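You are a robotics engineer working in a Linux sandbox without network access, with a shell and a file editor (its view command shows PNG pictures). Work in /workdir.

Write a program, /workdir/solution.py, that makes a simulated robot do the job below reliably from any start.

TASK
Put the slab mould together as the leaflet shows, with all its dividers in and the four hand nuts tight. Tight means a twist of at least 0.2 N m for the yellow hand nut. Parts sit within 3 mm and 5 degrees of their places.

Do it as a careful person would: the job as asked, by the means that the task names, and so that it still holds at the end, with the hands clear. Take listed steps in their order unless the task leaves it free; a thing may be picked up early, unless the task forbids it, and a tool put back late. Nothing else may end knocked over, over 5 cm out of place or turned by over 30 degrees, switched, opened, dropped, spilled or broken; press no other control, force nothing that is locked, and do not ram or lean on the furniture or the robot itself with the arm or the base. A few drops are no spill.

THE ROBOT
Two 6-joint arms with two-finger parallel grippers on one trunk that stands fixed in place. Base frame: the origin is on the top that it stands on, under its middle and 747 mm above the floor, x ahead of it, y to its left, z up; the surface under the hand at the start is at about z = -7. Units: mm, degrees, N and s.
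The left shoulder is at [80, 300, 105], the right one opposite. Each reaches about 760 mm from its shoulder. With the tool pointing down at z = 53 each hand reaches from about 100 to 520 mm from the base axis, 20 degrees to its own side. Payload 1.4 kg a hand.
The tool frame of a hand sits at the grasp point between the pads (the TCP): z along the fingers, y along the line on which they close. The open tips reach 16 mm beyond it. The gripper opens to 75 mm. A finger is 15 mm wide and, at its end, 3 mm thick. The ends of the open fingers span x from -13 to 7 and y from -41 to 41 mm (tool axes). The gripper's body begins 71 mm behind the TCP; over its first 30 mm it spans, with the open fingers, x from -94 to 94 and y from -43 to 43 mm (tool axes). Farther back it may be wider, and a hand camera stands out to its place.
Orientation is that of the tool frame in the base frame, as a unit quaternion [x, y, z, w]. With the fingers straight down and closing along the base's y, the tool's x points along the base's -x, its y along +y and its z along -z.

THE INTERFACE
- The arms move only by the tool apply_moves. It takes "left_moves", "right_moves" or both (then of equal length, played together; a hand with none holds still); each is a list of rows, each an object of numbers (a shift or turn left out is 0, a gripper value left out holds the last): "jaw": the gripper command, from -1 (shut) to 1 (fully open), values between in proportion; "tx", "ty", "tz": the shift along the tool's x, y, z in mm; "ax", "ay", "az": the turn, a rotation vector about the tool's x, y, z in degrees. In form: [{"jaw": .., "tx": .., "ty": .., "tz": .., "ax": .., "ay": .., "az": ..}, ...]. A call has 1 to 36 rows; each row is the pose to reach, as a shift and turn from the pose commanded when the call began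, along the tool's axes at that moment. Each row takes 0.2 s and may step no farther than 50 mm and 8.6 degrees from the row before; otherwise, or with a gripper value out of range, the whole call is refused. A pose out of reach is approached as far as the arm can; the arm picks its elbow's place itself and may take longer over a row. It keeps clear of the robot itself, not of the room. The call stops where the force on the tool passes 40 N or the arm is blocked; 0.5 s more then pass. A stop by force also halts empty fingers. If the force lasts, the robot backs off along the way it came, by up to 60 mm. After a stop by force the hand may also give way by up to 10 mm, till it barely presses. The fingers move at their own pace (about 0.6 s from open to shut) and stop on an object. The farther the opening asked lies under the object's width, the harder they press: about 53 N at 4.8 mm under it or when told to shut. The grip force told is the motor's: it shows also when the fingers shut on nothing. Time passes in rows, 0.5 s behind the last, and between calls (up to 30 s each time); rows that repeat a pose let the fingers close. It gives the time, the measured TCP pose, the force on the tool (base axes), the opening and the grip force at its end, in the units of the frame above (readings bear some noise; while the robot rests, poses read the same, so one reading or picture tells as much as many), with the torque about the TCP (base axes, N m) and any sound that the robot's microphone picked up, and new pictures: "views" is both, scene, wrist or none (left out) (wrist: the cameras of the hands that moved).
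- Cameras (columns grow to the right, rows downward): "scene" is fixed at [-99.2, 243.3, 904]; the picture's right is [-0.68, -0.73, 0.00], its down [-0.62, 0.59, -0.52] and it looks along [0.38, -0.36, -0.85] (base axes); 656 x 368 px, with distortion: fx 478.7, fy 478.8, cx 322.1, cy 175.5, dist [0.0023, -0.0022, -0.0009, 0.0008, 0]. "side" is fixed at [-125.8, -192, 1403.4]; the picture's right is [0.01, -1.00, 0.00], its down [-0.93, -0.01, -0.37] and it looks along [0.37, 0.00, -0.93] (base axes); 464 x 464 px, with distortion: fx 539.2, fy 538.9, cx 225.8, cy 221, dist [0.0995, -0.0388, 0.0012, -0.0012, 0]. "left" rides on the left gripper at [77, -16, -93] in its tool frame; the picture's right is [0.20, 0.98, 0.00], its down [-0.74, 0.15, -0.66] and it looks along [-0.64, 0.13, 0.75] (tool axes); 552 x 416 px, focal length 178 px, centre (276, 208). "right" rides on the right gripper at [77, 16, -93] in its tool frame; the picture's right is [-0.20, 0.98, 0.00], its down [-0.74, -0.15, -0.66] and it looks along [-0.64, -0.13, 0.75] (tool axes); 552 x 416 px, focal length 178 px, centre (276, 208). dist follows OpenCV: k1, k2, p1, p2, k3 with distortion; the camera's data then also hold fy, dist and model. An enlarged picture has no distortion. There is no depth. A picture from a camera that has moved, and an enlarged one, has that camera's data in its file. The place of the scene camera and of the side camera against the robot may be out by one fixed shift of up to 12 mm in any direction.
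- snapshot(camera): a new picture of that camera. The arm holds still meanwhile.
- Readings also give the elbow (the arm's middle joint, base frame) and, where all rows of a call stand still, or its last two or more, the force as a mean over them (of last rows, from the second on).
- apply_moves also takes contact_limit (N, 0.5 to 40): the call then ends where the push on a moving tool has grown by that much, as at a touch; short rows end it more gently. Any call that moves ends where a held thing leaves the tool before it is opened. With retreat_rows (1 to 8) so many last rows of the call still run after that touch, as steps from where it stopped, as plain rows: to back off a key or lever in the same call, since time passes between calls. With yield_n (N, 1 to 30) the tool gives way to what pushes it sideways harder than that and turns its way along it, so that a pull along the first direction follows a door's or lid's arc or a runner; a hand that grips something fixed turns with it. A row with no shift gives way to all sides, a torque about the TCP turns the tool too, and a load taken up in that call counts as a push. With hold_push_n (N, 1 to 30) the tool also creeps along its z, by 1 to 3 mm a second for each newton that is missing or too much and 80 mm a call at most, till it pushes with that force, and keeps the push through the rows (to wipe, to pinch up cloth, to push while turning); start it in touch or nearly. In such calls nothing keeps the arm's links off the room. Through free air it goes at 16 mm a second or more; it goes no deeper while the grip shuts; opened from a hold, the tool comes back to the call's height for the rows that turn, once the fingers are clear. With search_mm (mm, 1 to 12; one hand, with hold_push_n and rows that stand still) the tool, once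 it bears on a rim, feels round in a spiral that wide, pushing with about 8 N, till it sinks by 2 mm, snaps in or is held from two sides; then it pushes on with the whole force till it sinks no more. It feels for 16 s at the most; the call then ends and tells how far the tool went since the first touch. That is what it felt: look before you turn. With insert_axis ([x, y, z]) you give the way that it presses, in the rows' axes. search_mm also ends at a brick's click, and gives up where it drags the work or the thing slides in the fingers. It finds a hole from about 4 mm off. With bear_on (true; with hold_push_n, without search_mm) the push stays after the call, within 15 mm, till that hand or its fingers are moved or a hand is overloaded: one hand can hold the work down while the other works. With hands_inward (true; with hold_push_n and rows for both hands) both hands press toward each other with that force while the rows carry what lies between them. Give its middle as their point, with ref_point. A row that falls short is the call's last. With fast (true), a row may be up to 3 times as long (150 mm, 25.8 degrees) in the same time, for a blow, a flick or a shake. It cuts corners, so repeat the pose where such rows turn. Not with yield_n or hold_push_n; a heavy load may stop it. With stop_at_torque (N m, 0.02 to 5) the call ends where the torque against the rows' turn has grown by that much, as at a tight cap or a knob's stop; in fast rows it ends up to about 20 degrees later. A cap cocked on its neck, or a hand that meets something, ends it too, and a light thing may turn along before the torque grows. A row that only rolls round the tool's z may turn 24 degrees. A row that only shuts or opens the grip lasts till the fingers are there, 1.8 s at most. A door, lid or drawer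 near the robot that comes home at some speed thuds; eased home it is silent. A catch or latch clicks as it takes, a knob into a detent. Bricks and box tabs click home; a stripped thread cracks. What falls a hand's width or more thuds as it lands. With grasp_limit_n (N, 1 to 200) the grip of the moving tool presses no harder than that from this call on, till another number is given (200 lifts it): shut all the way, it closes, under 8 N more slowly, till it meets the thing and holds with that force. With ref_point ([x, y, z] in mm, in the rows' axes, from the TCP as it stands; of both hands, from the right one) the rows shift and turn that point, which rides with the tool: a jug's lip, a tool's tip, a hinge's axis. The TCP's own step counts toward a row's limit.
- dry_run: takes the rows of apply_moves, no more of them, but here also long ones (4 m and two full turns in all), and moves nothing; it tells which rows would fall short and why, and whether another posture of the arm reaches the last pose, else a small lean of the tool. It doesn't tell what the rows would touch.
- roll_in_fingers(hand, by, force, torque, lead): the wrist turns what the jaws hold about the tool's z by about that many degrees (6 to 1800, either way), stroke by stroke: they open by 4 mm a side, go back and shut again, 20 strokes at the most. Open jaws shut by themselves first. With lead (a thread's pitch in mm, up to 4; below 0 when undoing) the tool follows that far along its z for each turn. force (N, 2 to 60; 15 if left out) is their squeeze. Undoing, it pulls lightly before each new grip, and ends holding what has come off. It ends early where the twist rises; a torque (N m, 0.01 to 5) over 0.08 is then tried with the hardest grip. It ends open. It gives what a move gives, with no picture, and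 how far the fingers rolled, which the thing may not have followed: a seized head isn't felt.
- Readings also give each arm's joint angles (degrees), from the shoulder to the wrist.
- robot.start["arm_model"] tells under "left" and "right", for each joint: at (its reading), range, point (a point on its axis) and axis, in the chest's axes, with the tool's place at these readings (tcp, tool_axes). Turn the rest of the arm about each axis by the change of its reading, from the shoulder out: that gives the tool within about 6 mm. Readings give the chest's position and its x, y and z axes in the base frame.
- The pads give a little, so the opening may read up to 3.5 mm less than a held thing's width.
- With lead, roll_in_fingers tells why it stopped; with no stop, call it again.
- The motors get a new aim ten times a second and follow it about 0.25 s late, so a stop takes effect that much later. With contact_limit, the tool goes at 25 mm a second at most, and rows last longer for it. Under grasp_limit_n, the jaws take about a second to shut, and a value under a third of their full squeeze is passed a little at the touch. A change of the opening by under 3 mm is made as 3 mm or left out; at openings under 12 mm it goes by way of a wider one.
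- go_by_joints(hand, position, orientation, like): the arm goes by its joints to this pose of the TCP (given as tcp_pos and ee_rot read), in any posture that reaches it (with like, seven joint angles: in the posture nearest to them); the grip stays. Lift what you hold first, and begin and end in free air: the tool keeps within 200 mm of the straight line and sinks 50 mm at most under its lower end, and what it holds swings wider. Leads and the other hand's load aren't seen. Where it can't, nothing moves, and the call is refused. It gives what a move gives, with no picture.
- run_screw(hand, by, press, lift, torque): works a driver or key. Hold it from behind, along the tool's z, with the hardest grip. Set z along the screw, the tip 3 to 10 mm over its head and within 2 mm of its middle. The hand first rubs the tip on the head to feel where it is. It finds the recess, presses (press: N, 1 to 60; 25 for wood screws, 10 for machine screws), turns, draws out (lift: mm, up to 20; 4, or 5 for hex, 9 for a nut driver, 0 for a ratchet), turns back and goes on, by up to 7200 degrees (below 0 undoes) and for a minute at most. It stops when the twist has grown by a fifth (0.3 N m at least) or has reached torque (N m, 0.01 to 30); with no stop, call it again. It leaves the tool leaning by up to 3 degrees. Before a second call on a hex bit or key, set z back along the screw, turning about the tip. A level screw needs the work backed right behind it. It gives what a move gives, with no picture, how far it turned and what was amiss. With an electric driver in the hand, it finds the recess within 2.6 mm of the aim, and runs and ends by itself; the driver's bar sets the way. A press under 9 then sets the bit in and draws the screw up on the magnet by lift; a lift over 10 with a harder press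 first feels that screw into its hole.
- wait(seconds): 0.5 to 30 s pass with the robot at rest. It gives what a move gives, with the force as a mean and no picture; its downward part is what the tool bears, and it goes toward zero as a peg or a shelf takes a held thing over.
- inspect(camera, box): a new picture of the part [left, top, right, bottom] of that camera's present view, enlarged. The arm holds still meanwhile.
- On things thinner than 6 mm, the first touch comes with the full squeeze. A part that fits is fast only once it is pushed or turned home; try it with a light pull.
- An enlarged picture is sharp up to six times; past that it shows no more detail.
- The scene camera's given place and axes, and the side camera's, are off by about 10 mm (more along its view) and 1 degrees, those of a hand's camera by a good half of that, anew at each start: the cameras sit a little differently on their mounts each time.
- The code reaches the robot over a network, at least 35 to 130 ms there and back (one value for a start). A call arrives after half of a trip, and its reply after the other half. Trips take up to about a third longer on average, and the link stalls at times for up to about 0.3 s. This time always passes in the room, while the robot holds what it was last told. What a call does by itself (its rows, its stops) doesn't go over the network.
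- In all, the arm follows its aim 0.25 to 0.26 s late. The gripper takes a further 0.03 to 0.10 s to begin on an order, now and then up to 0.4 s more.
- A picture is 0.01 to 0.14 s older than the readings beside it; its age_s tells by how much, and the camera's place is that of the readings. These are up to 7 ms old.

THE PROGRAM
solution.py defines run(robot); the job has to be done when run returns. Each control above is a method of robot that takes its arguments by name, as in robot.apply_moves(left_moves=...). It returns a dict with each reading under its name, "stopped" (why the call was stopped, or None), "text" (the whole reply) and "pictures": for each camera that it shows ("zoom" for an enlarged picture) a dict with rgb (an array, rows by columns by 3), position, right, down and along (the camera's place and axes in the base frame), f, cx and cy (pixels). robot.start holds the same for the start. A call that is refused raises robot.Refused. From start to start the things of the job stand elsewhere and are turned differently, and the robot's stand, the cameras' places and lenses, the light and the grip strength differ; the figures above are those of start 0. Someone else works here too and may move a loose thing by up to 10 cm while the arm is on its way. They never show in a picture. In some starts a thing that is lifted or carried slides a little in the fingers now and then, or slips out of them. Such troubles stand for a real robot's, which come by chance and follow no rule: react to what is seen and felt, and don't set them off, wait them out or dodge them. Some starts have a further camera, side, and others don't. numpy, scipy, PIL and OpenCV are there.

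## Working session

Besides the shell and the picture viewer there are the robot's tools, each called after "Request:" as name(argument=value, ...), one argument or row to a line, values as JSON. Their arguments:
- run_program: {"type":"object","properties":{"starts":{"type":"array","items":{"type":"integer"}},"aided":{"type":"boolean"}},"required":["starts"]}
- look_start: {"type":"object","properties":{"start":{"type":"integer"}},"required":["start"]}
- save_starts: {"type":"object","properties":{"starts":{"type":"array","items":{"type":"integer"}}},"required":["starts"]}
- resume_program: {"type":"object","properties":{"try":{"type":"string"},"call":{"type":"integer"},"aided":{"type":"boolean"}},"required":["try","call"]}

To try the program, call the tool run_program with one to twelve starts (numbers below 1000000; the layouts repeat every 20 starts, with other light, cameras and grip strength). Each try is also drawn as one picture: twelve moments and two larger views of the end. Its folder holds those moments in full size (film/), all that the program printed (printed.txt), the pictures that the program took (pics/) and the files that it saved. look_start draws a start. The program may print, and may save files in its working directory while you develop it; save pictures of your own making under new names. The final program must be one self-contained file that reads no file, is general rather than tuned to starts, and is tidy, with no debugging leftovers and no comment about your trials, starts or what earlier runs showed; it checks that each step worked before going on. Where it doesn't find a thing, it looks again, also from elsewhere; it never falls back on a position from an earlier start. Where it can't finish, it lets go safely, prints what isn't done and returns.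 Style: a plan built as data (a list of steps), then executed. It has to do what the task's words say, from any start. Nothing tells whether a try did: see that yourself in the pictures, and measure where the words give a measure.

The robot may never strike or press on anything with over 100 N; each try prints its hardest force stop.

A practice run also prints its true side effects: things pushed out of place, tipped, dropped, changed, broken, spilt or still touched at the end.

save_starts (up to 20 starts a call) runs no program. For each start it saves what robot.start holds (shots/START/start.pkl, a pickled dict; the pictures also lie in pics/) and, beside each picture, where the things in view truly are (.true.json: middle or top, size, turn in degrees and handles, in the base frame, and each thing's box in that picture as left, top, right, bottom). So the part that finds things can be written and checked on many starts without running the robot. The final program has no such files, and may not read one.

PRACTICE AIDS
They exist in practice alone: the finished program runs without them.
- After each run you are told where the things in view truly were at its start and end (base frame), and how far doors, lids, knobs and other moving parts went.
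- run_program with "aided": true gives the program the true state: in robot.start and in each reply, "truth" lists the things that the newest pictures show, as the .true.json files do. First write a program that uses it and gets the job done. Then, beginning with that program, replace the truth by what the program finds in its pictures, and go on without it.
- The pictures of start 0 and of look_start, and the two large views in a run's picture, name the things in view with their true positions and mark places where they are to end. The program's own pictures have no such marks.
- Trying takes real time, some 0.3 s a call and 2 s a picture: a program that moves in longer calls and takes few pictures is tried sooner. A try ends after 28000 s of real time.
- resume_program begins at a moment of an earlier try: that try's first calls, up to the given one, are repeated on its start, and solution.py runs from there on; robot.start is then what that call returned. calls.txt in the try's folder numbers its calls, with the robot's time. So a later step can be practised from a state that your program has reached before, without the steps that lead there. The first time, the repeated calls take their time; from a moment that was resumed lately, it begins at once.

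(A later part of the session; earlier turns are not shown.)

```bash
cd /workdir && cat src/g_plan.py src/h_bench.py
```

```text
# ---------------------------------------------------------------- choosing grasps and ways

CRUISE = STUD_TOP + 16
# Ways from place to place: their height, how far they bulge outward, and the shares of the way at their corners.
EVEN, SQUARE = np.linspace(0, 1, 7), (0, 0, 0.25, 0.5, 0.75, 1, 1)
DETOURS = [(CRUISE, 0, EVEN), (CRUISE + 20, -50, EVEN), (CRUISE + 10, 60, EVEN), (CRUISE + 30, -110, EVEN),
           (CRUISE, 110, EVEN), (CRUISE + 10, -120, SQUARE)]
PAD_END = np.array([-1.2, 0.0, 7.0])
Hop = namedtuple("Hop", "arm grasp start goal seat")


def box_points(boxes, spacing):
    """Points all over the faces of boxes."""
    points = []
    for box in boxes:
        lines = [np.linspace(a, b, int((b - a) / spacing) + 2) for a, b in box]
        grid = np.stack(np.meshgrid(*lines, indexing="ij"), -1).reshape(-1, 3)
        points.append(grid[((grid == box[:, 0]) | (grid == box[:, 1])).any(1)])
    return np.concatenate(points)


def hull_points(shape, spacing=7.0):
    return box_points([np.c_[shape.low, shape.high]], spacing)


@functools.lru_cache(maxsize=None)
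def hand_points(opening, side):
    return box_points(hand_boxes(opening, side), 9.0)


def open_for(kind):
    return kind.shape.width + OPEN_SPARE


def hover_rise(kind):
    """From a grasp up to where the fingertips are well above the part."""
    return shift(z=kind.shape.high[2] - kind.tips + 14)


class Relief:
    """How high things stand on the table, widened by a small, a middling and a large margin."""

    def __init__(self, ground, bodies):
        tops = np.zeros_like(ground)
        blocks = [apply(b.pose, list(itertools.product(*box))) for b in bodies for box in b.shape.boxes]
        for block in sorted(blocks, key=lambda points: points[:, 2].max()):
            TABLE.paint(tops, block, block[:, 2].max())
        self.close, self.near, self.wide = [cv2.dilate(np.maximum(ground, tops), disc(d)) for d in (4, 12, 20)]

    def admits(self, arm, tool, opening):
        """Whether the hand fits in at this pose."""
        local = hand_points(round(opening), arm.side)
        points = apply(tool, local)
        fingers = local[:, 2] > -48
        floor = np.where(fingers, TABLE.at(self.close, points) + 0.8, TABLE.at(self.near, points) + 5)
        return (points[:, 2] > floor).all()

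    def shows(self, eye, points):
        """Which of the points can be seen from the eye."""
        rays = np.linspace(points, np.broadcast_to(eye, points.shape), 40)[1:]
        return (rays[..., 2] > TABLE.at(self.close, rays)).all(0)

    def clearing(self, shape, T):
        """The rise that takes a part from T to where it is clear of what stands round it."""
        points = apply(T, hull_points(shape))
        return shift(z=max((TABLE.at(self.wide, points) - points[:, 2]).max() + 12, 0))


def keeps_clear(gaps, allowance, near_ends=True):
    """Whether the gaps along a way stay above zero or else, near its ends, hardly smaller than they are there."""
    return (gaps >= np.where(near_ends, np.minimum(gaps[[0, -1]] - allowance, 0), 0).min(-1)).all()


def route(arm, start, goal, relief, opening, load=None):
    """Postures that lead over everything from one posture to another, or None. The load is in the tool's frame."""
    points = hand_points(round(opening), arm.side)
    points = points if load is None else np.r_[points, load]
    axis = apply(arm.root(arm.errors), arm_root(arm.side))
    ends = []
    for T in arm.tool(np.array([start, goal])):
        x, y, z = apply(T, -HAND) - axis
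        heading = np.degrees(np.arctan2(y, x))
        yaw, lean, pitch = Rotation.from_matrix(T[:3, :3]).as_euler("ZXY", degrees=True)
        ends.append([heading, np.hypot(x, y), z, wrap(yaw - heading), wrap(180 - pitch), lean])
    out, up = np.array(list(itertools.product(range(-250, 130, 10), range(-90, 1, 6)))).T
    for height, bulge, shares in DETOURS:
        vias = []
        for share, aside in zip(shares, bulge * np.array([0, 0.8, 1, 1, 1, 0.8, 0])):
            heading, radius, z, yaw, tilt, lean = np.array(ends).T @ (1 - share, share)
            outward = rot((0, 0, heading))[:, 0]
            T = tool_pose(axis + radius * outward + (0, 0, z), heading + yaw, tilt, lean) @ shift(*HAND)
            rise = max(height - apply(T, points)[:, 2].min(), 0)
            near = np.repeat(T[None], len(out), 0)
            near[:, :3, 3] += (out + aside)[:, None] * outward
            near[:, 2, 3] += rise + up
            q = arm.joints_for(near)
            free = leeway(q)
            vias.append(q[np.argmin(np.abs(out) + 3 * np.abs(up) + 1e4 * (free < 0.5) + 30 * (free < 3))])
        if (leeway(np.array(vias)) < 0.5).any():
            continue
        way = np.array([start, *arm.steps([start, *vias, goal], 12, 4)])
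        tools = arm.tool(way)
        moved = np.array([apply(T, points) for T in tools])
        near_ends = norm(tools[:, None, :2, 3] - tools[[0, -1], :2, 3], axis=2) < 40
        over = [(moved[..., 2] - TABLE.at(heights, moved)).min(1) - 8 for heights in (relief.wide, relief.close)]
        gaps = [room_to_robot(way) - 10]
        if load is not None:
            gaps.append(room_to_robot(way, np.c_[load * (1, arm.side, 1), np.zeros(len(load))]))
        if all(keeps_clear(gap, 1, near_ends) for gap in over) and all(keeps_clear(gap, 3) for gap in gaps):
            return [*vias, goal]
    return None


def grasps_of(kind):
    """The tool's poses in the part's frame, each with a cost that prefers upright grasps near the middle."""
    tip = np.array(list(itertools.product((-8, 8), [0], [16])))
    round_part = kind.shape.is_nut
    for along, yaw, tilt in itertools.product(kind.holds, range(0, 360, min(kind.period, 180)),
                                              (0, 7, -10, 15, 22, 30, -20, 37) + (43,) * round_part):
        T = tool_pose((-along, 0, 0), 0, tilt) @ shift(*-PAD_END * round_part)
        lowest = min(apply(T, tip)[:, 2].min(), apply(T, hand_points(0, 1))[:, 2].min())
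        cost = (abs(tilt - 4) / 14) ** 2 + abs(along - kind.holds[0]) / 40
        yield turn(z=yaw) @ shift(z=kind.tips - lowest) @ T, cost


def skews_of(kind):
    """Leans and turns, in the part's frame, with which a part that is hard to get at may be taken all the same."""
    for lean in (0, 6, 12):
        rise = (open_for(kind) / 2 + 3) * np.sin(np.radians(lean))
        for toward in range(0, 360, min(kind.period, 180) if lean else 360):
            for yaw in (0, 20, -20, 10, -10, 30) if kind.shape.is_nut else (0, 8, -8):
                yield (shift(z=kind.tips + rise) @ turn(z=yaw + toward) @ turn(x=lean) @ turn(z=-toward)
                       @ shift(z=-kind.tips))


def dislike_of(tools, tried):
    """A cost for tool poses that are like those that have been tried in vain."""
    return sum(5 * np.exp(-np.square((tools - tool) * (2.5, 2.5, 2.5, 0.008)).sum((-2, -1))) for tool in tried)


class Mover:
    """Plans how a part gets into a seat: by which arm and grasp, and where it is regrasped."""

    REGRASP = 8.0

    def __init__(self, arms, part, relief, tried):
        self.arms, self.kind, self.opening, self.relief, self.tried = arms, part.kind, part.opening(), relief, tried
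        self.grasps, self.grasp_costs = map(np.array, zip(*grasps_of(part.kind)))

    def lifted(self, T):
        return self.relief.clearing(self.kind.shape, T) @ T

    def choice(self, index):
        return self.arms[index // len(self.grasps)], self.grasps[index % len(self.grasps)]

    def postures(self, places):
        """The joint angles for each row of places, each place in it, and each arm and grasp."""
        tools = np.array(places)[:, :, None] @ self.grasps
        return np.concatenate([arm.joints_for(tools) for arm in self.arms], 2)

    def costs(self, places):
        """For each place and each arm and grasp, the cost of handling the part there; infinite if out of reach."""
        q = self.postures([[T @ shift(z=-4), T @ hover_rise(self.kind), self.lifted(T)] for T in places])
        free = leeway(q).min(1)
        costs = np.tile(self.grasp_costs + dislike_of(np.array(places)[:, None] @ self.grasps, self.tried), 2)
        return np.where(free > 0.5, costs + 6 / np.maximum(free, 0.5) + 25 / reach_left(q).min(1), np.inf)

    def first_turn_costs(self, places):
        """A nut has to be given its first turn with the grasp that brings it."""
        q = self.postures([T @ hinge(2, np.arange(0, -201, -20), (0, 0, z)) for T in places for z in (3, 26)])
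        free = (leeway(q) > 1.5).reshape(len(places), 2, *q.shape[1:3]).all(1)
        return np.select([free[:, :count].all(1) for count in (11, 7, 4)], (0, 3, 7), np.inf)

    def plan(self, starts, goals, stops=(), first_choice=None, regrasp=False):
        """The cheapest chain of hops to one of the (pose, seat) goals, with its cost.

        It begins at the first of the starts that allows one. From any but the very first, the part is regrasped.
        """
        places = [starts[0], *(T for T, _ in goals), *stops]
        costs = np.concatenate([self.costs(places[i:i + 100]) for i in range(0, len(places), 100)])
        seats = [None, *(seat for _, seat in goals), *[None] * len(stops)]
        is_goal = np.array([seat is not None for seat in seats])
        if self.kind.shape.is_nut:
            costs[is_goal] += self.first_turn_costs(np.array(places)[is_goal])
        for start in starts:
            places[0], costs[0] = start, self.costs([start])
            if first_choice is not None:
                costs[0, np.arange(costs.shape[1]) != first_choice] = np.inf
            failures = Counter()
            for _ in range(400):
                total, chain = self.cheapest(costs, is_goal, start is starts[0] and not regrasp)
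                if not chain:
                    break
                blocked = self.first_block(places, chain, failures)
                if blocked is None:
                    return total, [Hop(*self.choice(grasp), places[a], places[b], seats[b]) for a, grasp, b in chain]
                costs[blocked] = np.inf
        return np.inf, None

    def cheapest(self, costs, is_goal, may_go_straight):
        """The cheapest chain of (place, grasp, next place) from place 0, with up to three regrasps."""
        # to_go[n][place, grasp]: what is left to pay on putting the part there, with n regrasps allowed.
        to_go = [np.where(is_goal[:, None], costs, np.inf)]
        for _ in range(3):
            onward = (costs + to_go[-1].min(0)).min(1, keepdims=True)
            onward[0] = np.inf
            to_go.append(np.where(is_goal[:, None], costs, costs + self.REGRASP + onward))
        if not may_go_straight:
            to_go[-1][is_goal] = np.inf
        total, chain, here = (costs[0] + to_go[-1].min(0)).min(), [], 0
        while total < np.inf and not is_goal[here]:
            table = to_go.pop()
            grasp = int((costs[here] + table.min(0)).argmin())
            chain.append((here, grasp, int(table[:, grasp].argmin())))
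            here = chain[-1][2]
        return total, chain

    def can_take(self, index, T):
        """Whether there is room for a grasp of the part at T, and its hand's camera sees the part beforehand."""
        (arm, grasp), shape = self.choice(index), self.kind.shape
        eye = (T @ hover_rise(self.kind) @ grasp @ arm.mount())[:3, 3]
        top = apply(T, hull_points(shape, 12) * (1, 1, 0) + (0, 0, shape.high[2]))
        return self.relief.admits(arm, T @ grasp, self.opening) and self.relief.shows(eye, top).mean() > 0.45

    def first_block(self, places, chain, failures):
        """A place and grasp in the chain for which there is no room, or from which no way leads on."""
        shape = self.kind.shape
        for begin, index, end in chain:
            arm, grasp = self.choice(index)
            if not self.can_take(index, places[begin]):
                return begin, index
            if not self.relief.admits(arm, places[end] @ grasp, open_for(self.kind)):
                return end, index
        for begin, index, end in chain:
            arm, grasp = self.choice(index)
            a, b = [arm.joints_for(self.lifted(places[place]) @ grasp) for place in (begin, end)]
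            if not route(arm, a, b, self.relief, shape.width, apply(inv(grasp), hull_points(shape))):
                failures[begin, index] += 1
                return end if failures[begin, index] < 8 else begin, index
        return None


# ---------------------------------------------------------------- what is known of the bench

# Postures that hide different parts of the table from the fixed cameras, and how well the plate has to show.
PLATE_SEARCH = [([-75, 36, 52, 85, 90, 0], 0.55), (PARKED, 0.5), ([40, -30, 115, 85, 90, 0], 0.45),
                ([0, 20, 70, 85, 90, 0], 0.4), ([-95, 36, 52, 85, 90, 0], 0.3)]
SURVEY = [*([heading, -22, 112, 85, 90, 0] for heading in (-75, -25, 25, 75)),
          *([heading, 22, 68, 85, 90, 0] for heading in (70, 42, 14, -14, -42, -70))]
MAST_FOOT = 56.0
SEATED_WITHIN = 2.8


def drawn_in(q):
    """A posture of the same heading and roll, with the hand high and near the shoulder."""
    return np.r_[q[0], -10, 100, 85, 90, q[5]]


def end_offsets(shape, T):
    """Where a part's two lower ends are, counted from where they belong; T is its pose against its seat."""
    ends = np.outer((1, -1), (0 if shape.is_nut else shape.high[0], 0, 0))
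    return apply(T, ends) - ends


def is_seated(shape, T):
    return np.abs(end_offsets(shape, T)).max() < SEATED_WITHIN and T[2, 2] > 0.99


class Bench:
    def __init__(self, robot):
        self.link = Link(robot)
        self.arms = [Arm(self.link, name) for name in SIDES]
        self.plate = None
        self.seated = {}
        self.loose = []
        self.rack_slots = []
        self.ground = self.bare = None
        self.camera_shifts = {}
        self.tried = []
        self.hold = None
        self.last_gripped = None

    def mould(self):
        """The plate and what has been seated on it, in the mould's frame."""
        return [Body(PLATE, HERE), *self.seated.values()]

    def bodies(self, without=None):
        return [*(Body(b.shape, self.plate @ b.pose) for b in self.mould()), Body(STUD_SET, self.plate),
                *(part for part in self.loose if part is not without)]

    def relief(self, without=None):
        return Relief(self.ground, self.bodies(without))

    def free_seats(self, kind):
        return [i for i in range(len(kind.seats)) if (kind.name, i) not in self.seated]

    def missing(self, kind):
        return len(self.free_seats(kind)) - sum(part.kind is kind for part in self.loose)

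    def goals(self, kind, seats):
        """The poses in which a part fits these seats, each with its seat."""
        yaws = range(0, 360, 15 if kind.shape.is_nut else kind.period)
        return [(self.plate @ kind.seats[seat] @ turn(z=yaw), seat) for seat in seats for yaw in yaws]

    def travel(self, arm, goal, load=None, carried_part=None):
        """Takes an arm to a posture, with the other arm out of its way."""
        for other in self.arms:
            if other is not arm and goal is not PARKED:
                self.park(other)
        relief, opening = self.relief(carried_part), max(arm.jaw, arm.opening())
        ends = np.array([arm.aimed_joints(), goal])
        for rise in (0, 30, 60):
            raised = arm.joints_for(shift(z=rise) @ arm.tool(ends))
            first, last = np.where(leeway(raised)[:, None] * rise > 0, raised, ends)
            for stops in ([], [drawn_in(last)], [drawn_in(first)], [drawn_in(first), drawn_in(last)]):
                legs = [route(arm, a, b, relief, opening, load) for a, b in zip([first, *stops], [*stops, last])]
                if all(legs):
                    way = sum(legs, [])
                    return arm.swing(*([first, *way, goal] if rise else way))
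        raise Trouble(f"no clear way for the {arm.name} arm")

    def park(self, arm):
        q = arm.aimed_joints()
        if np.abs(q - PARKED).max() < 2:
            return
        if self.ground is None or arm.tool()[2, 3] > CRUISE + 25:
            arm.swing(drawn_in(q), PARKED)
        else:
            self.travel(arm, PARKED)

    def learn(self):
        """Finds the plate and learns from it how each arm's readings err."""
        for posture, least_support in PLATE_SEARCH:
            for arm in self.arms:
                arm.swing(posture)
            self.plate = find_plate(self.link, least_support)
            if self.plate is not None:
                break
        else:
            raise Trouble("the base plate is not to be seen")
        for arm in self.arms:
            self.park(arm)
        for arm in self.arms:
            arm.forget()
            learn_arm(arm, self.plate)
            self.park(arm)

    def survey(self, aside=0.0):
        """Looks the whole table over with both hands' cameras."""
        views = []
        for arm in self.arms:
            self.park(arm)
        for arm in self.arms:
            arm.jaw = 14.0
            for posture in SURVEY:
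                arm.swing(np.add(posture, (aside, 0, 0, 0, 0, 0)))
                views += arm.look(AHEAD)
            self.park(arm)
        self.locate_mould(views)
        self.loose = []
        if self.last_gripped:
            self.look_in_seats(views, KINDS[self.last_gripped])
        self.read_survey(views)

    def locate_mould(self, views):
        for guess in mould_guesses(views, self.mould(), self.plate):
            near = best_views(views, Body(PLATE, guess), 4)
            fits = [fit_pose([view], self.mould(), guess, resting_cov(view, guess, 4, 1.5)) for view in near]
            best = max(fits, key=lambda fit: fit.count)
            if best.support > 0.6:
                fit = fit_pose(near, self.mould(), standing(best.pose, 0), spread(2, 2, 1, 0.3, 0.3, 1), search=0)
                note("! mould at", best.support, fit.support, untwist(inv(self.plate) @ fit.pose))
                self.plate = standing(fit.pose, 0)
                return
        raise Trouble("the mould is not to be seen")

    def look_in_seats(self, views, kind):
        """Finds parts that were let go in their seats; one that is not home counts as loose."""
        views = screened(best_views(views, Body(PLATE, self.plate), 8), [])
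        for view in views:
            fit = fit_pose([view], self.mould(), self.plate, resting_cov(view, self.plate, 1, 0.3))
            view.pose = self.plate @ inv(fit.pose) @ view.pose
        views = screened(views, self.bodies())
        doubt = spread(1, 1, 3, 3, 3, 15) if kind.shape.is_nut else spread(1, 1, 4, 1, 3, 0.5)
        for index in self.free_seats(kind):
            seat = kind.seats[index] @ shift(z=THREAD_START * (kind.shape.is_nut))
            fit = max((fit_pose(views, [Body(kind.shape, HERE)], self.plate @ seat @ shift(z=z), doubt, len(views))
                       for z in np.arange(0, kind.entry - seat[2, 3], 8)), key=lambda fit: fit.support)
            note("! in seat", kind.name, index, fit.support, fit.count, untwist(inv(self.plate @ seat) @ fit.pose))
            if fit.support > 0.6 and fit.count > 60:
                off = inv(self.plate @ seat) @ fit.pose
                if is_seated(kind.shape, off):
                    self.seated[kind.name, index] = Body(kind.shape, seat @ turn(z=yaw_of(off) * (kind.shape.is_nut)))
                else:
                    self.loose.append(Part(kind, fit.pose))

    def look_for_fallen(self, views, kind, allowed):
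        self.loose = [look_twice(screened(views, self.bodies(part)), part)
                      if part.kind is kind and not part.is_astray() else part for part in self.loose]
        for _ in range(self.missing(kind)):
            self.loose += find_fallen(views, kind, allowed, self.bodies())

    def read_survey(self, views):
        top = top_view(views, 4.0)
        foot_line = find_leaflet(screened(views, self.bodies()), top, self.plate)
        x, y, _ = np.moveaxis(apply(inv(foot_line), TABLE.points(0)), -1, 0)
        leaflet = (x > -2) & (np.abs(y) < LEAFLET_HALF + 2)
        for kind in KINDS.values():
            if self.missing(kind):
                self.loose += find_parts(views, kind, ~leaflet, self.bodies())[:self.missing(kind)]
        beside = beyond_sides(top, self.plate)
        if self.last_gripped:
            self.look_for_fallen(views, KINDS[self.last_gripped], ~leaflet & ~beside & (self.ground <= RACK_TOP))
        self.rack_slots = self.rack_slots or [part.pose for part in self.loose if part.shape.width < 6]
        mould = Body(Shape(None, [[(-158, 158), (-104, 104), (0, STUD_TOP + 14 if self.seated else 0)]]), self.plate)
        racks = find_racks(top_view(views, 4.0, [mould]) * ~leaflet[..., None], self.plate, self.loose)
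        racks = RACK_TOP * racks - (RACK_TOP - RACK_FLOOR) * cv2.erode(racks, disc(50))
        self.ground = np.maximum(racks, leaflet * np.minimum(LEAFLET_SLOPE * (x + 4), LEAFLET_TOP))
        self.ground = self.ground.astype(np.float32)
        feet = [apply(arm.root(arm.errors), arm_root(arm.side))[:2] for arm in self.arms]
        self.ground[norm(TABLE.xy - np.mean(feet, 0) + (60, 0), axis=2) < MAST_FOOT] = MAST_FOOT
        grey = coloured(top, "white") & (np.abs(top.max(2) - 1) < 0.45)
        self.bare = (grey & ~beside).astype(np.uint8)
        self.ground[beyond_far_edge(self.bare * ~leaflet.any(0))] = LEAFLET_TOP
        for foot in feet:
            self.bare[(np.abs(TABLE.xy - foot) < (55, 125)).all(2)] = 0
        for part in self.loose:
            if part.pose[2, 3] == 0:
                TABLE.paint(self.bare, apply(part.pose, corners(part.shape, 12)), 1)

    def onlookers(self, arm, plate, screens):
        """Close views from the fixed cameras and the other hand, placed so that the mould shows at this pose."""
        other, = (a for a in self.arms if a is not arm)
        scope = apply(self.plate, np.r_[corners(PLATE), corners(STUD_SET) + (0, 0, 50)])
        views = []
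        for camera in (*self.link.fixed_cameras, other.name):
            wide = other.view() if camera == other.name else self.link.view(camera)
            box = box_round(wide, scope, 6)
            if (box[2:] - box[:2]).min() < 20:
                continue
            if camera == other.name:
                view, = screened([other.view(box)], other.bodies()[:2])
                cov = resting_cov(view, self.plate, 2, 0.5)
            else:
                view = self.link.view(camera, box)
                view.screens = other.bodies()
                view.pose = self.camera_shifts.get(camera, HERE) @ view.pose
                doubt = 0.3 if camera in self.camera_shifts else 1.0
                cov = carried(inv(self.plate) @ view.pose, spread(12, 12, 18, 1, 1, 1) * doubt ** 2)
            hidden, = screened([view], [*arm.bodies(), *screens, Body(STUD_SET, self.plate)])
            fit = fit_pose([hidden], self.mould(), self.plate, cov)
            note("mould:" + camera, [hidden], self.mould(), fit, untwist(inv(self.plate) @ fit.pose))
            if fit.support > 0.5 and fit.count > 200:
                self.camera_shifts[camera] = self.plate @ inv(fit.pose) @ self.camera_shifts.get(camera, HERE)
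                view.pose = plate @ inv(fit.pose) @ view.pose
                views += screened([view], arm.bodies())
        return views

    def stops(self, part, relief):
        """Places where a part may be put down to be grasped anew."""
        shape = part.shape
        if shape.width < 6:
            return [T @ turn(z=yaw) for T in self.rack_slots for yaw in (0, 180)
                    if not any(norm(p.pose[:2, 3] - T[:2, 3]) < 20 for p in self.loose if p is not part)]
        turns = range(0, 360, 60 if shape.is_nut else 15)
        rim = box_points([[*np.c_[shape.low - 12, shape.high + 12][:2], (0, 0)]] * np.ones(1), 9)
        free = (relief.wide == 0) & (cv2.morphologyEx(self.bare, cv2.MORPH_CLOSE, disc(16)) > 0)
        cells = TABLE.xy[::15, ::15][free[::15, ::15] & (np.abs(TABLE.xy[::15, ::15, 0] - 330) < 220)]
        places = [shift(*xy) @ turn(z=yaw_of(self.plate) + yaw) for xy in cells for yaw in turns]
        places = [T for T in places if TABLE.at(free, apply(T, rim)).all()]
        for x, y, yaw in itertools.product((-40, 0, 40), (-30, 0, 30), turns):
            T = self.plate @ shift(x, y, PLATE_TOP) @ turn(z=yaw)
            if TABLE.at(relief.wide, apply(T, rim)).max() < PLATE_TOP + 1:
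                places.append(T)
        return places

    def choose(self, kind):
        """The part to fetch next and its hops, if any; chosen so that the parts left over still reach their seats."""
        parts, seats = [p for p in self.loose if p.kind is kind], self.free_seats(kind)
        if not parts:
            raise Trouble(f"no loose {kind.name} is to be seen")
        parts = [part for part in parts if part.is_astray()][:1] or parts
        if parts[0].pose[2, 2] < 0.75:
            return parts[0], None
        movers = {part: Mover(self.arms, part, self.relief(part), self.tried) for part in parts}
        direct = {(part, seat): movers[part].plan([part.pose], self.goals(kind, [seat]))
                  for part in parts for seat in seats}
        pairs = min((list(zip(parts, order)) for order in itertools.permutations(seats, len(parts))),
                    key=lambda pairs: sum(min(direct[pair][0], 3 * Mover.REGRASP) for pair in pairs))
        plans = [(*direct[pair], pair[0]) for pair in pairs]
        if min(cost for cost, *_ in plans) > 2 * Mover.REGRASP:
            for part, mover in movers.items():
                in_slot = part.pose[2, 3] == RACK_FLOOR and not part.is_astray()
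                starts = [part.pose] if in_slot else [part.pose @ skew for skew in skews_of(kind)]
                plans.append((*mover.plan(starts, self.goals(kind, seats), self.stops(part, mover.relief)), part))
        _, hops, part = min(plans, key=lambda plan: plan[0])
        return part, hops
```

```bash
cd /workdir && cat src/i_handle.py src/i_pass.py
```

```text
# ---------------------------------------------------------------- picking up and putting in

def close_up(shape):
    return FINGERTIPS if shape.is_nut else AHEAD


def sight(bench, arm, shape, guess, doubt, fitter=fit_pose):
    """Sees a part and the mould in the same pictures, so that the arm's errors drop out.

    Gives the mould's pose and the part's fit. The guess is a function of the mould's pose.
    """
    part = Body(shape, guess(bench.plate))
    views = arm.look(close_up(shape))
    hidden = screened(views, [part, Body(STUD_SET, bench.plate)])
    mould = fit_pose(hidden, bench.mould(), bench.plate, resting_cov(views[0], bench.plate, 1.5, 0.4))
    note("mould", hidden, bench.mould(), mould, untwist(inv(bench.plate) @ mould.pose))
    if mould.support < 0.45:
        raise Trouble("the mould is not where it was")
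    views = screened(views + bench.onlookers(arm, mould.pose, [part]),
                     [Body(b.shape, mould.pose @ b.pose) for b in bench.mould()])
    fit = fitter(views, [Body(shape, HERE)], guess(mould.pose), doubt, search=len(views))
    note("sight", views, [Body(shape, HERE)], fit, untwist(inv(guess(mould.pose)) @ fit.pose))
    bench.plate = standing(between(bench.plate, mould.pose, 0.2), 0)
    return mould.pose, fit


class Hold:
    """A part in a hand."""

    def __init__(self, bench, arm, part, grasp, in_tool):
        self.bench, self.arm, self.part, self.grasp = bench, arm, part, grasp
        self.in_tool = self.clamped(in_tool)
        self.plate = bench.plate

    def clamped(self, in_tool):
        """The nearest pose in which the part lies flat between the pads."""
        free = pose(tool_pose((0, 0, 0), yaw_of(self.grasp @ turn(z=90)) - 90)[:3, :3])
        off = untwist(inv(free) @ self.grasp @ in_tool @ free) * (1, 0, 1, 0, 1, 0)
        return inv(self.grasp) @ free @ twist(off) @ inv(free)

    def pose(self):
        return self.arm.tool() @ self.in_tool

    def tool_for(self, T, rise=0.0):
        return T @ shift(z=rise) @ inv(self.in_tool)

    def gripped(self):
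        shape = self.part.shape
        return max(shape.width - (7 if shape.is_nut else 4.5), 0.6) < self.arm.opening() < shape.width + 3.5

    def check_grip(self):
        if not self.gripped():
            raise Slipped(f"the {self.part.kind.name} is not between the fingers")

    def travel(self, posture):
        self.bench.travel(self.arm, posture, apply(self.in_tool, hull_points(self.part.shape)), self.part)
        self.check_grip()

    def sight(self, fitter=fit_pose):
        """Sees anew how the part sits in the fingers and where the mould is."""
        self.check_grip()
        tool, guess = self.arm.tool(), self.clamped(self.in_tool)
        doubt = carried(inv(guess) @ shift(z=7), spread(3, 0.5, 3, 0.3, 4, 0.3))
        self.plate, fit = sight(self.bench, self.arm, self.part.shape, lambda _: tool @ guess, doubt, fitter)
        note("held", fit.support, untwist(self.grasp @ inv(tool) @ fit.pose))
        if fit.support < 0.45:
            raise Trouble(f"the {self.part.kind.name} can't be made out in the fingers")
        self.in_tool = inv(tool) @ fit.pose

    def ends(self, seat):
        return end_offsets(self.part.shape, inv(self.plate @ seat) @ self.pose())


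def see_part(bench, arm, part):
    """Where a standing part appears from the hand's present place; its distance follows from its level."""
    views = screened(arm.look(close_up(part.shape)), bench.bodies(part))
    for mm, degrees in ((3, 1.5), (9, 15 if part.shape.is_nut else 4)):
        fit = fit_widely(views, [Body(part.shape, HERE)], part.pose, resting_cov(views[0], part.pose, mm, degrees))
        note("part", views, [Body(part.shape, HERE)], fit, untwist(inv(part.pose) @ fit.pose))
        if fit.support > 0.7 if part.shape.is_nut else fit.support > 0.55 and norm((fit.pose - part.pose)[:3, 3]) < 14:
            break
    else:
        raise Trouble(f"the {part.kind.name} is not where it was")
    top = fit.pose @ shift(z=part.shape.high[2])
    ray = top[:3, 3] - views[0].pose[:3, 3]
    top[:3, 3] += 0.7 * (part.pose[2, 3] - fit.pose[2, 3]) * ray / ray[2]
    level = standing(part.pose, part.pose[2, 3])
    return standing(top, top[2, 3]) @ inv(level) @ part.pose @ shift(z=-part.shape.high[2])


def close_on(bench, arm, part, where, grasp):
    """Brings the open hand from over a part down to its grasp. Gives the hold that shutting it will make."""
    goal = where @ shift(z=-2.5 * (part.shape.high[2] < 6)) @ grasp
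    arm.slide(where @ shift(z=3) @ grasp)
    if arm.settle(goal, 1.2, 2) > 4 and arm.settle(goal, 3, 3) > 5:
        raise Trouble(f"something keeps the fingers from the {part.kind.name}")
    return Hold(bench, arm, part, grasp, inv(arm.tool()) @ where)


def pick(bench, part, hop):
    """Takes a part up. Gives the hold, or None if, seen from close by, the part is out of this grasp's reach."""
    arm, skew = hop.arm, inv(part.pose) @ hop.start
    hover = hover_rise(part.kind) @ skew @ hop.grasp
    bench.tried.append(hop.start @ hop.grasp)
    arm.jaw = part.opening()
    bench.travel(arm, arm.joints_for(part.pose @ hover))
    for _ in range(3):
        seen = see_part(bench, arm, part)
        moved = norm((seen - part.pose)[:2, 3])
        part.pose = pose(seen[:3, :3], (*seen[:2, 3], part.pose[2, 3]))
        if leeway(arm.joints_for(seen @ np.array([hover, skew @ hop.grasp]))).min() < -0.5:
            return None
        arm.slide(seen @ hover)
        if moved < 6:
            break
    bench.hold = hold = close_on(bench, arm, part, seen @ skew, hop.grasp)
    bench.last_gripped = part.kind.name
    arm.grip(0)
    note("gripped", arm.opening(), untwist(hop.grasp @ hold.in_tool))
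    hold.check_grip()
    lift(hold)
    return hold


def lift(hold):
    rise = hold.bench.relief(hold.part).clearing(hold.part.shape, hold.pose())
    hold.arm.slide(rise @ hold.arm.tool(), mm=10)
    hold.check_grip()


def carry(hold, goal):
    """Brings the held part over its goal, clear of what stands round it."""
    part = hold.part
    posture = hold.arm.joints_for(hold.bench.relief(part).clearing(part.shape, goal) @ hold.tool_for(goal))
    if slack(posture) < -3:
        raise Trouble(f"the {part.kind.name} sits in the fingers so that it can't reach its goal")
    hold.travel(np.clip(posture, JOINT_LOW, JOINT_HIGH))


def release(hold):
    arm, kind = hold.arm, hold.part.kind
    here = arm.relax()
    arm.grip(open_for(kind) - 4)
    hold.bench.hold = None
    arm.slide(hover_rise(kind) @ here)


def shake(way, degrees):
    return way + np.outer((-1.0) ** np.arange(len(way)), DITHER[0]) * degrees / DITHER[0, 0]


def feel_in(hold, goal, top, bottom, sway):
    """Lowers the held part from one height over its goal to another, swaying so that its ends find their way in."""
    share = np.linspace(0, 1, 30)
    fade = sway * np.minimum(1, 5 * np.minimum(share + 0.1, 1 - share))
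    x, y, yaw = fade * np.sin(2 * np.pi * np.outer((3, 7, 5), share))
    yaw *= np.degrees(0.7 / hold.part.shape.high[0])
    places = hinge(2, yaw, np.c_[x, y, top + (bottom - top) * share])
    way = hold.arm.line(*hold.tool_for(goal @ places))
    hold.arm.follow([*shake(way, 0.3), way[-1]])


def enter(hold, seat, sway, bias):
    """Lines the held part up over its seat and starts it in. Tells whether both its ends went in."""
    arm, mouth = hold.arm, hold.part.kind.entry - seat[2, 3]
    arm.settle(hold.tool_for(hold.plate @ seat, mouth + 5), 0.8, 2)
    hold.sight()
    note("lined up", hold.ends(seat).ravel())
    feel_in(hold, hold.plate @ seat @ shift(*bias), mouth + 2, mouth - 8, sway)
    hold.sight()
    note("at mouth", (hold.ends(seat) - (0, 0, mouth)).ravel(), arm.read("wrist_force"))
    return hold.ends(seat)[:, 2].max() < mouth - 3.5


def shows_seated(bench, arm, shape, seat, least_support):
    doubt = spread(1, 1, 1, 3, 3, 5) if shape.is_nut else spread(0.5, 0.5, 0.5, 0.5, 0.2, 0.3)
    plate, fit = sight(bench, arm, shape, lambda mould: mould @ seat, doubt)
    note("left", end_offsets(shape, inv(plate @ seat) @ fit.pose).ravel())
    return fit.support > least_support and is_seated(shape, inv(plate @ seat) @ fit.pose)


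def push_home(hold, seat):
    """Lowers the part, shaking it gently, till it goes no deeper. Tells whether it is seated."""
    arm = hold.arm
    before, height = np.inf, hold.ends(seat)[:, 2].mean()
    while height < before - 1.5:
        way = arm.line(hold.tool_for(hold.plate @ seat, max(height - 12, -5)), mm=1.2)
        arm.follow([*shake(np.r_[way, [way[-1]] * 3], 0.35), way[-1]])
        hold.check_grip()
        before, height = height, hold.ends(seat)[:, 2].mean()
        note("down", hold.ends(seat).ravel(), arm.read("wrist_force"))
    felt_home = np.abs(hold.ends(seat)).max() < SEATED_WITHIN
    hold.sight()
    note("end", hold.ends(seat).ravel())
    return (np.abs(hold.ends(seat)).max() < SEATED_WITHIN + 0.4
            or felt_home and shows_seated(hold.bench, arm, hold.part.shape, seat, 0.65))


def insert(hold, seat):
    hold.sight(fit_widely)
    for sway, answer in ((0.7, 0), (0.7, 0), (1.0, 0.6), (0.4, 0), (1.2, 0.4), (0.7, 0.8), (1.8, 0)):
        bias = -answer * np.clip(hold.ends(seat).mean(0)[:2], -2.5, 2.5)
        if enter(hold, seat, sway, bias) and (push_home(hold, seat) or push_home(hold, seat)):
            return
    raise Trouble(f"the {hold.part.kind.name} does not go into its seat")


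def set_down(hold, goal):
    arm = hold.arm
    rise = RACK_TOP - RACK_FLOOR + 2 if goal[2, 3] == RACK_FLOOR else 8
    arm.settle(hold.tool_for(goal, rise), 1.0, 2)
    feel_in(hold, goal, rise, -4, 0.1 * rise - 0.8)
    note("set down", untwist(inv(goal) @ hold.pose()))
    if hold.pose()[2, 3] < goal[2, 3] - 0.8:
        feel_in(hold, goal, -4, -12, 0)
        if hold.pose()[2, 3] < goal[2, 3] - 6:
            raise Trouble(f"nothing bears the {hold.part.kind.name} where it was to be put down")
    hold.part.pose = standing(hold.pose(), goal[2, 3])


def confirm_seated(bench, hop, part, seat):
    """Makes sure that a part that has been let go is in its seat, and counts it to the mould."""
    if not shows_seated(bench, hop.arm, part.shape, seat, 0.45):
        raise Trouble(f"the {part.kind.name} does not show in its seat")
    bench.loose.remove(part)
    bench.seated[part.kind.name, hop.seat] = Body(part.shape, seat)


# ---------------------------------------------------------------- passing a fallen part from hand to hand

FOREARM_BALLS = np.array([(-30, 0, z, 62) for z in (0, 80, 160, 240)])


def rolled(kind, roll):
    """What a kind becomes when it lies rolled about its length, and the frame of the part within its new one."""
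    ends = apply(turn(x=roll), corners(kind.shape))
    frame = shift(0, -ends[:, 1].mean(), -ends[:, 2].min()) @ turn(x=roll)
    shape = kind.shape.moved(frame)
    holds = [x for x in (0, 30, -30, 60, -60, 90, -90) if abs(x) < shape.high[0] - 10]
    return kind._replace(shape=shape, levels=(), holds=holds, tips=max(shape.high[2] - 20, 1.5)), frame


def arm_balls(arm, q):
    """The middles and radii of balls that stand for an arm in these postures, without its fingers."""
    frames = arm.root(arm.errors) @ np.array(link_frames(arm.side, q + arm.errors[6:12])[1:])
    groups = FOREARM_BALLS, WRIST_BALLS, HAND_BALLS[HAND_BALLS[:, 2] < 0]
    balls = np.concatenate([np.c_[apply(T, group[:, :3] * (1, arm.side, 1)), group[:, 3]]
                            for poses, group in zip(frames, groups) for T in poses])
    return balls[:, :3], balls[:, 3]


class Share:
    """One hand's share in passing a part. Its way leads from a posture well aside to near the part and onto it."""

    def __init__(self, arm, grasp, kind, frame=HERE, skew=HERE):
        self.arm, self.grasp, self.kind, self.frame, self.skew = arm, grasp, kind, frame, skew
        self.tools = inv(frame) @ np.array([hover_rise(kind) @ shift(z=12) @ grasp, grasp])
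        self.openings = round(kind.shape.width), round(open_for(kind))
        self.way = None

    def postures(self, places):
        """For each place of the part, the postures near it and at it, and the room that these leave the joints."""
        q = self.arm.joints_for(places[:, None] @ self.tools)
        return q, np.fmin(leeway(q), reach_left(q) / 3).min(1)

    def fingers_meet(self, other):
        """Whether the hands are in each other's way; on a nut, their fingertips just interlock crosswise."""
        relative = inv(other.tools[1]) @ self.tools[1]
        if self.kind.shape.is_nut and abs(relative[1, 1]) > 0.2:
            return True
        margin = -2.5 if self.kind.shape.is_nut else 8
        points = np.concatenate([hand_points(opening, self.arm.side) for opening in self.openings])
        points = apply(relative, points)[:, None]
        boxes = np.concatenate([hand_boxes(opening, other.arm.side) for opening in other.openings])
        return ((points > boxes[..., 0] - margin) & (points < boxes[..., 1] + margin)).all(2).any()

    def way_is_clear(self, other, relief):
        """Whether it may come and go, both with the part and empty, past the other hand that holds the part."""
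        arm, shape = self.arm, self.kind.shape
        way = np.array([self.way[0], *arm.steps(self.way[:2], 25, 8), self.way[2]])
        tools, load = arm.tool(way), apply(inv(self.grasp), hull_points(shape, 15))
        hand, borne = [np.array([apply(T, points) for T in tools])
                       for points in (hand_points(self.openings[1], arm.side), load)]
        from_part = apply(self.grasp @ inv(tools[-1]), hand[:-1])
        (mine, my_radii), (theirs, their_radii) = arm_balls(arm, way), arm_balls(other.arm, other.way[2:])
        gaps = [leeway(way), room_to_robot(way, np.c_[load * (1, arm.side, 1), np.zeros(len(load))]),
                *(points[..., 2] - TABLE.at(relief.wide, points) - 20 for points in (hand, borne)),
                np.maximum(shape.low - from_part, from_part - shape.high).max(-1) - 14,
                norm(mine[:, None] - theirs, axis=2) - my_radii[:, None] - their_radii - 8]
        return all(gap.min() > 0 for gap in gaps)

    def leave(self, bench):
        """Goes back along its way; an empty hand goes on to its parking place."""
        arm = self.arm
        if bench.hold.arm is arm:
            return arm.swing(self.way[1], self.way[0])
        here = arm.relax()
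        arm.grip(self.openings[1])
        if norm((here - arm.tool(self.way[2]))[:3, 3]) < 40:
            arm.slide(here @ inv(self.tools[1]) @ self.tools[0])
        if norm((here - arm.tool(PARKED))[:3, 3]) > 40:
            arm.swing(self.way[0], PARKED)


def givers_for(bench, part, relief):
    """The ways in which a hand can take a part as it lies, the best first."""
    options = []
    for roll in (0, 90, 180, 270):
        kind, frame = rolled(part.kind, roll)
        lying = Part(kind, part.pose @ inv(frame))
        if lying.pose[2, 2] < 0.55:
            continue
        mover, skews = Mover(bench.arms, lying, relief, bench.tried), np.array(list(skews_of(kind)))
        for index, costs in enumerate(mover.costs(lying.pose @ skews).T):
            for cost, skew in zip(costs, skews):
                if cost < np.inf and mover.can_take(index, lying.pose @ skew):
                    cost += norm(rotvec(skew)) / 4 - 10 * lying.pose[2, 2]
                    options.append((cost, Share(*mover.choice(index), kind, frame, skew)))
                    break
    return [share for _, share in sorted(options, key=lambda option: option[0])]


def find_meeting(giver, taker, places, relief):
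    """Gives both hands ways to one of these places of the part, if there are any. Tells whether there are."""
    rng = np.random.default_rng(0)
    (giving, room), (taking, other_room) = giver.postures(places), taker.postures(places)
    room = np.minimum(room, other_room)
    for swivel in giver.tools[1] @ hinge(1, (-13, 13)) @ inv(giver.tools[1]):
        room[room > 7] = np.minimum(room[room > 7], taker.postures(places[room > 7] @ swivel)[1] + 5)
    for best in np.argsort(-room)[:min(40, (room > 7).sum())]:
        for share, postures in ((giver, giving), (taker, taking)):
            heading, stoop, roll = rng.uniform((-25, -15, -30), (15, 20, 30))
            aside = (heading, stoop, 88 - stoop, 85, 90, np.clip(postures[best, 0, 5] + roll, -105, 105))
            share.way = np.array([aside, *postures[best]])
        if giver.way_is_clear(taker, relief) and taker.way_is_clear(giver, relief):
            return True
    return False


def plan_pass(bench, part):
    """A hand that picks the part up as it lies, one that takes it over upright, and that one's hop onward."""
    kind, relief = part.kind, bench.relief(part)
    mover = Mover(bench.arms, part, relief, bench.tried)
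    goals, stops = bench.goals(kind, bench.free_seats(kind)), bench.stops(part, relief)
    onward = np.minimum(mover.costs([T for T, _ in goals]).min(0), np.tile(mover.grasp_costs, 2) + 2 * Mover.REGRASP)
    anywhere = np.tile(HERE, (30000, 1, 1))
    anywhere[:, :3, :3] = Rotation.random(len(anywhere), 0).as_matrix()
    anywhere[:, :3, 3] = np.random.default_rng(0).uniform((180, -120, 150), (380, 120, 320), (len(anywhere), 3))
    for giver in givers_for(bench, part, relief)[:16]:
        places = anywhere[giver.postures(anywhere)[1] > 7]
        for index in np.argsort(onward):
            taker = Share(*mover.choice(index), kind, turn(z=90 * kind.shape.is_nut))
            if taker.arm is giver.arm or taker.fingers_meet(giver) or not find_meeting(giver, taker, places, relief):
                continue
            start = standing(taker.arm.tool(taker.way[0]) @ inv(taker.grasp), CRUISE - 15)
            _, hops = mover.plan([start], goals, stops, index, regrasp=kind.shape.is_nut)
            if hops:
                return giver, taker, hops[0]
    raise Trouble(f"no way was found to bring a {kind.name} to its seat")


def take_over(bench, given, giver, taker):
    """Looks at the part in the other hand, grasps it and has the other hand let go."""
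    arm, part = taker.arm, Part(taker.kind, given.pose() @ giver.frame @ inv(taker.frame))
    for doubt in (spread(4, 4, 4, 4, 4, 5), spread(2, 2, 2, 1.5, 1.5, 5)):
        views = screened(arm.look(FINGERTIPS), giver.arm.bodies())
        fit = (fit_widely if part.shape.is_nut else fit_pose)(views, [Body(part.shape, HERE)], part.pose, doubt, 2)
        note("offered", views, [Body(part.shape, HERE)], fit, untwist(inv(part.pose) @ fit.pose))
        if fit.support < 0.5 or fit.count < 40:
            raise Trouble(f"the {part.kind.name} can't be made out in the other hand")
        part.pose = fit.pose @ turn(z=-yaw_of(inv(part.pose) @ fit.pose) * part.shape.is_nut)
        arm.slide(part.pose @ hover_rise(part.kind) @ taker.grasp)
    hold = close_on(bench, arm, part, part.pose, taker.grasp)
    arm.grip(0)
    note("taken", arm.opening(), giver.arm.opening(), arm.read("wrist_force"))
    hold.check_grip()
    bench.hold = hold
    bench.loose[bench.loose.index(given.part)] = part
    return hold


def pass_over(bench, part, giver, taker):
    """Picks a part up with one hand and passes it to the other. Gives the hold, or None as picking up may."""
    lying = Part(giver.kind, part.pose @ inv(giver.frame))
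    bench.loose[bench.loose.index(part)] = lying
    given = pick(bench, lying, Hop(giver.arm, giver.grasp, lying.pose @ giver.skew, None, None))
    if given is None:
        raise Trouble(f"the {part.kind.name} lies out of reach")
    given.travel(giver.way[0])
    try:
        giver.arm.swing(*giver.way[1:])
        given.check_grip()
        taker.arm.jaw = open_for(part.kind)
        taker.arm.swing(*taker.way[:2])
        return take_over(bench, given, giver, taker)
    finally:
        for share in sorted((giver, taker), key=lambda share: share.arm is bench.hold.arm):
            share.leave(bench)


def fetch(bench, kind):
    """Brings a part over a free seat, regrasping it on the way if need be. Gives the hold and the last hop."""
    for _ in range(8):
        part, hops = bench.choose(kind)
        if hops:
            hop = hops[0]
            note("hop", kind.name, hop.arm.name, untwist(hop.grasp @ turn(y=180)), hop.seat, hop.goal[:3, 3])
            hold = pick(bench, part, hop)
        else:
            giver, taker, hop = plan_pass(bench, part)
            note("hop", kind.name, "pass", giver.arm.name, untwist(giver.grasp @ turn(y=180)), untwist(hop.grasp @ turn(y=180)), giver.way[2], taker.way[2], hop.seat)
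            hold = pass_over(bench, part, giver, taker)
        if hold is None:
            continue
        bench.tried.append(hop.goal @ hop.grasp)
        carry(hold, hop.goal)
        if hop.seat is not None:
            return hold, hop
        set_down(hold, hop.goal)
        release(hold)
    raise Trouble(f"the {kind.name} gets no nearer to its seat")


def fit_part(bench, kind):
    """Puts one more wall, divider or bar into its seat."""
    hold, hop = fetch(bench, kind)
    seat = inv(bench.plate) @ hop.goal
    insert(hold, seat)
    release(hold)
    confirm_seated(bench, hop, hold.part, seat)
```

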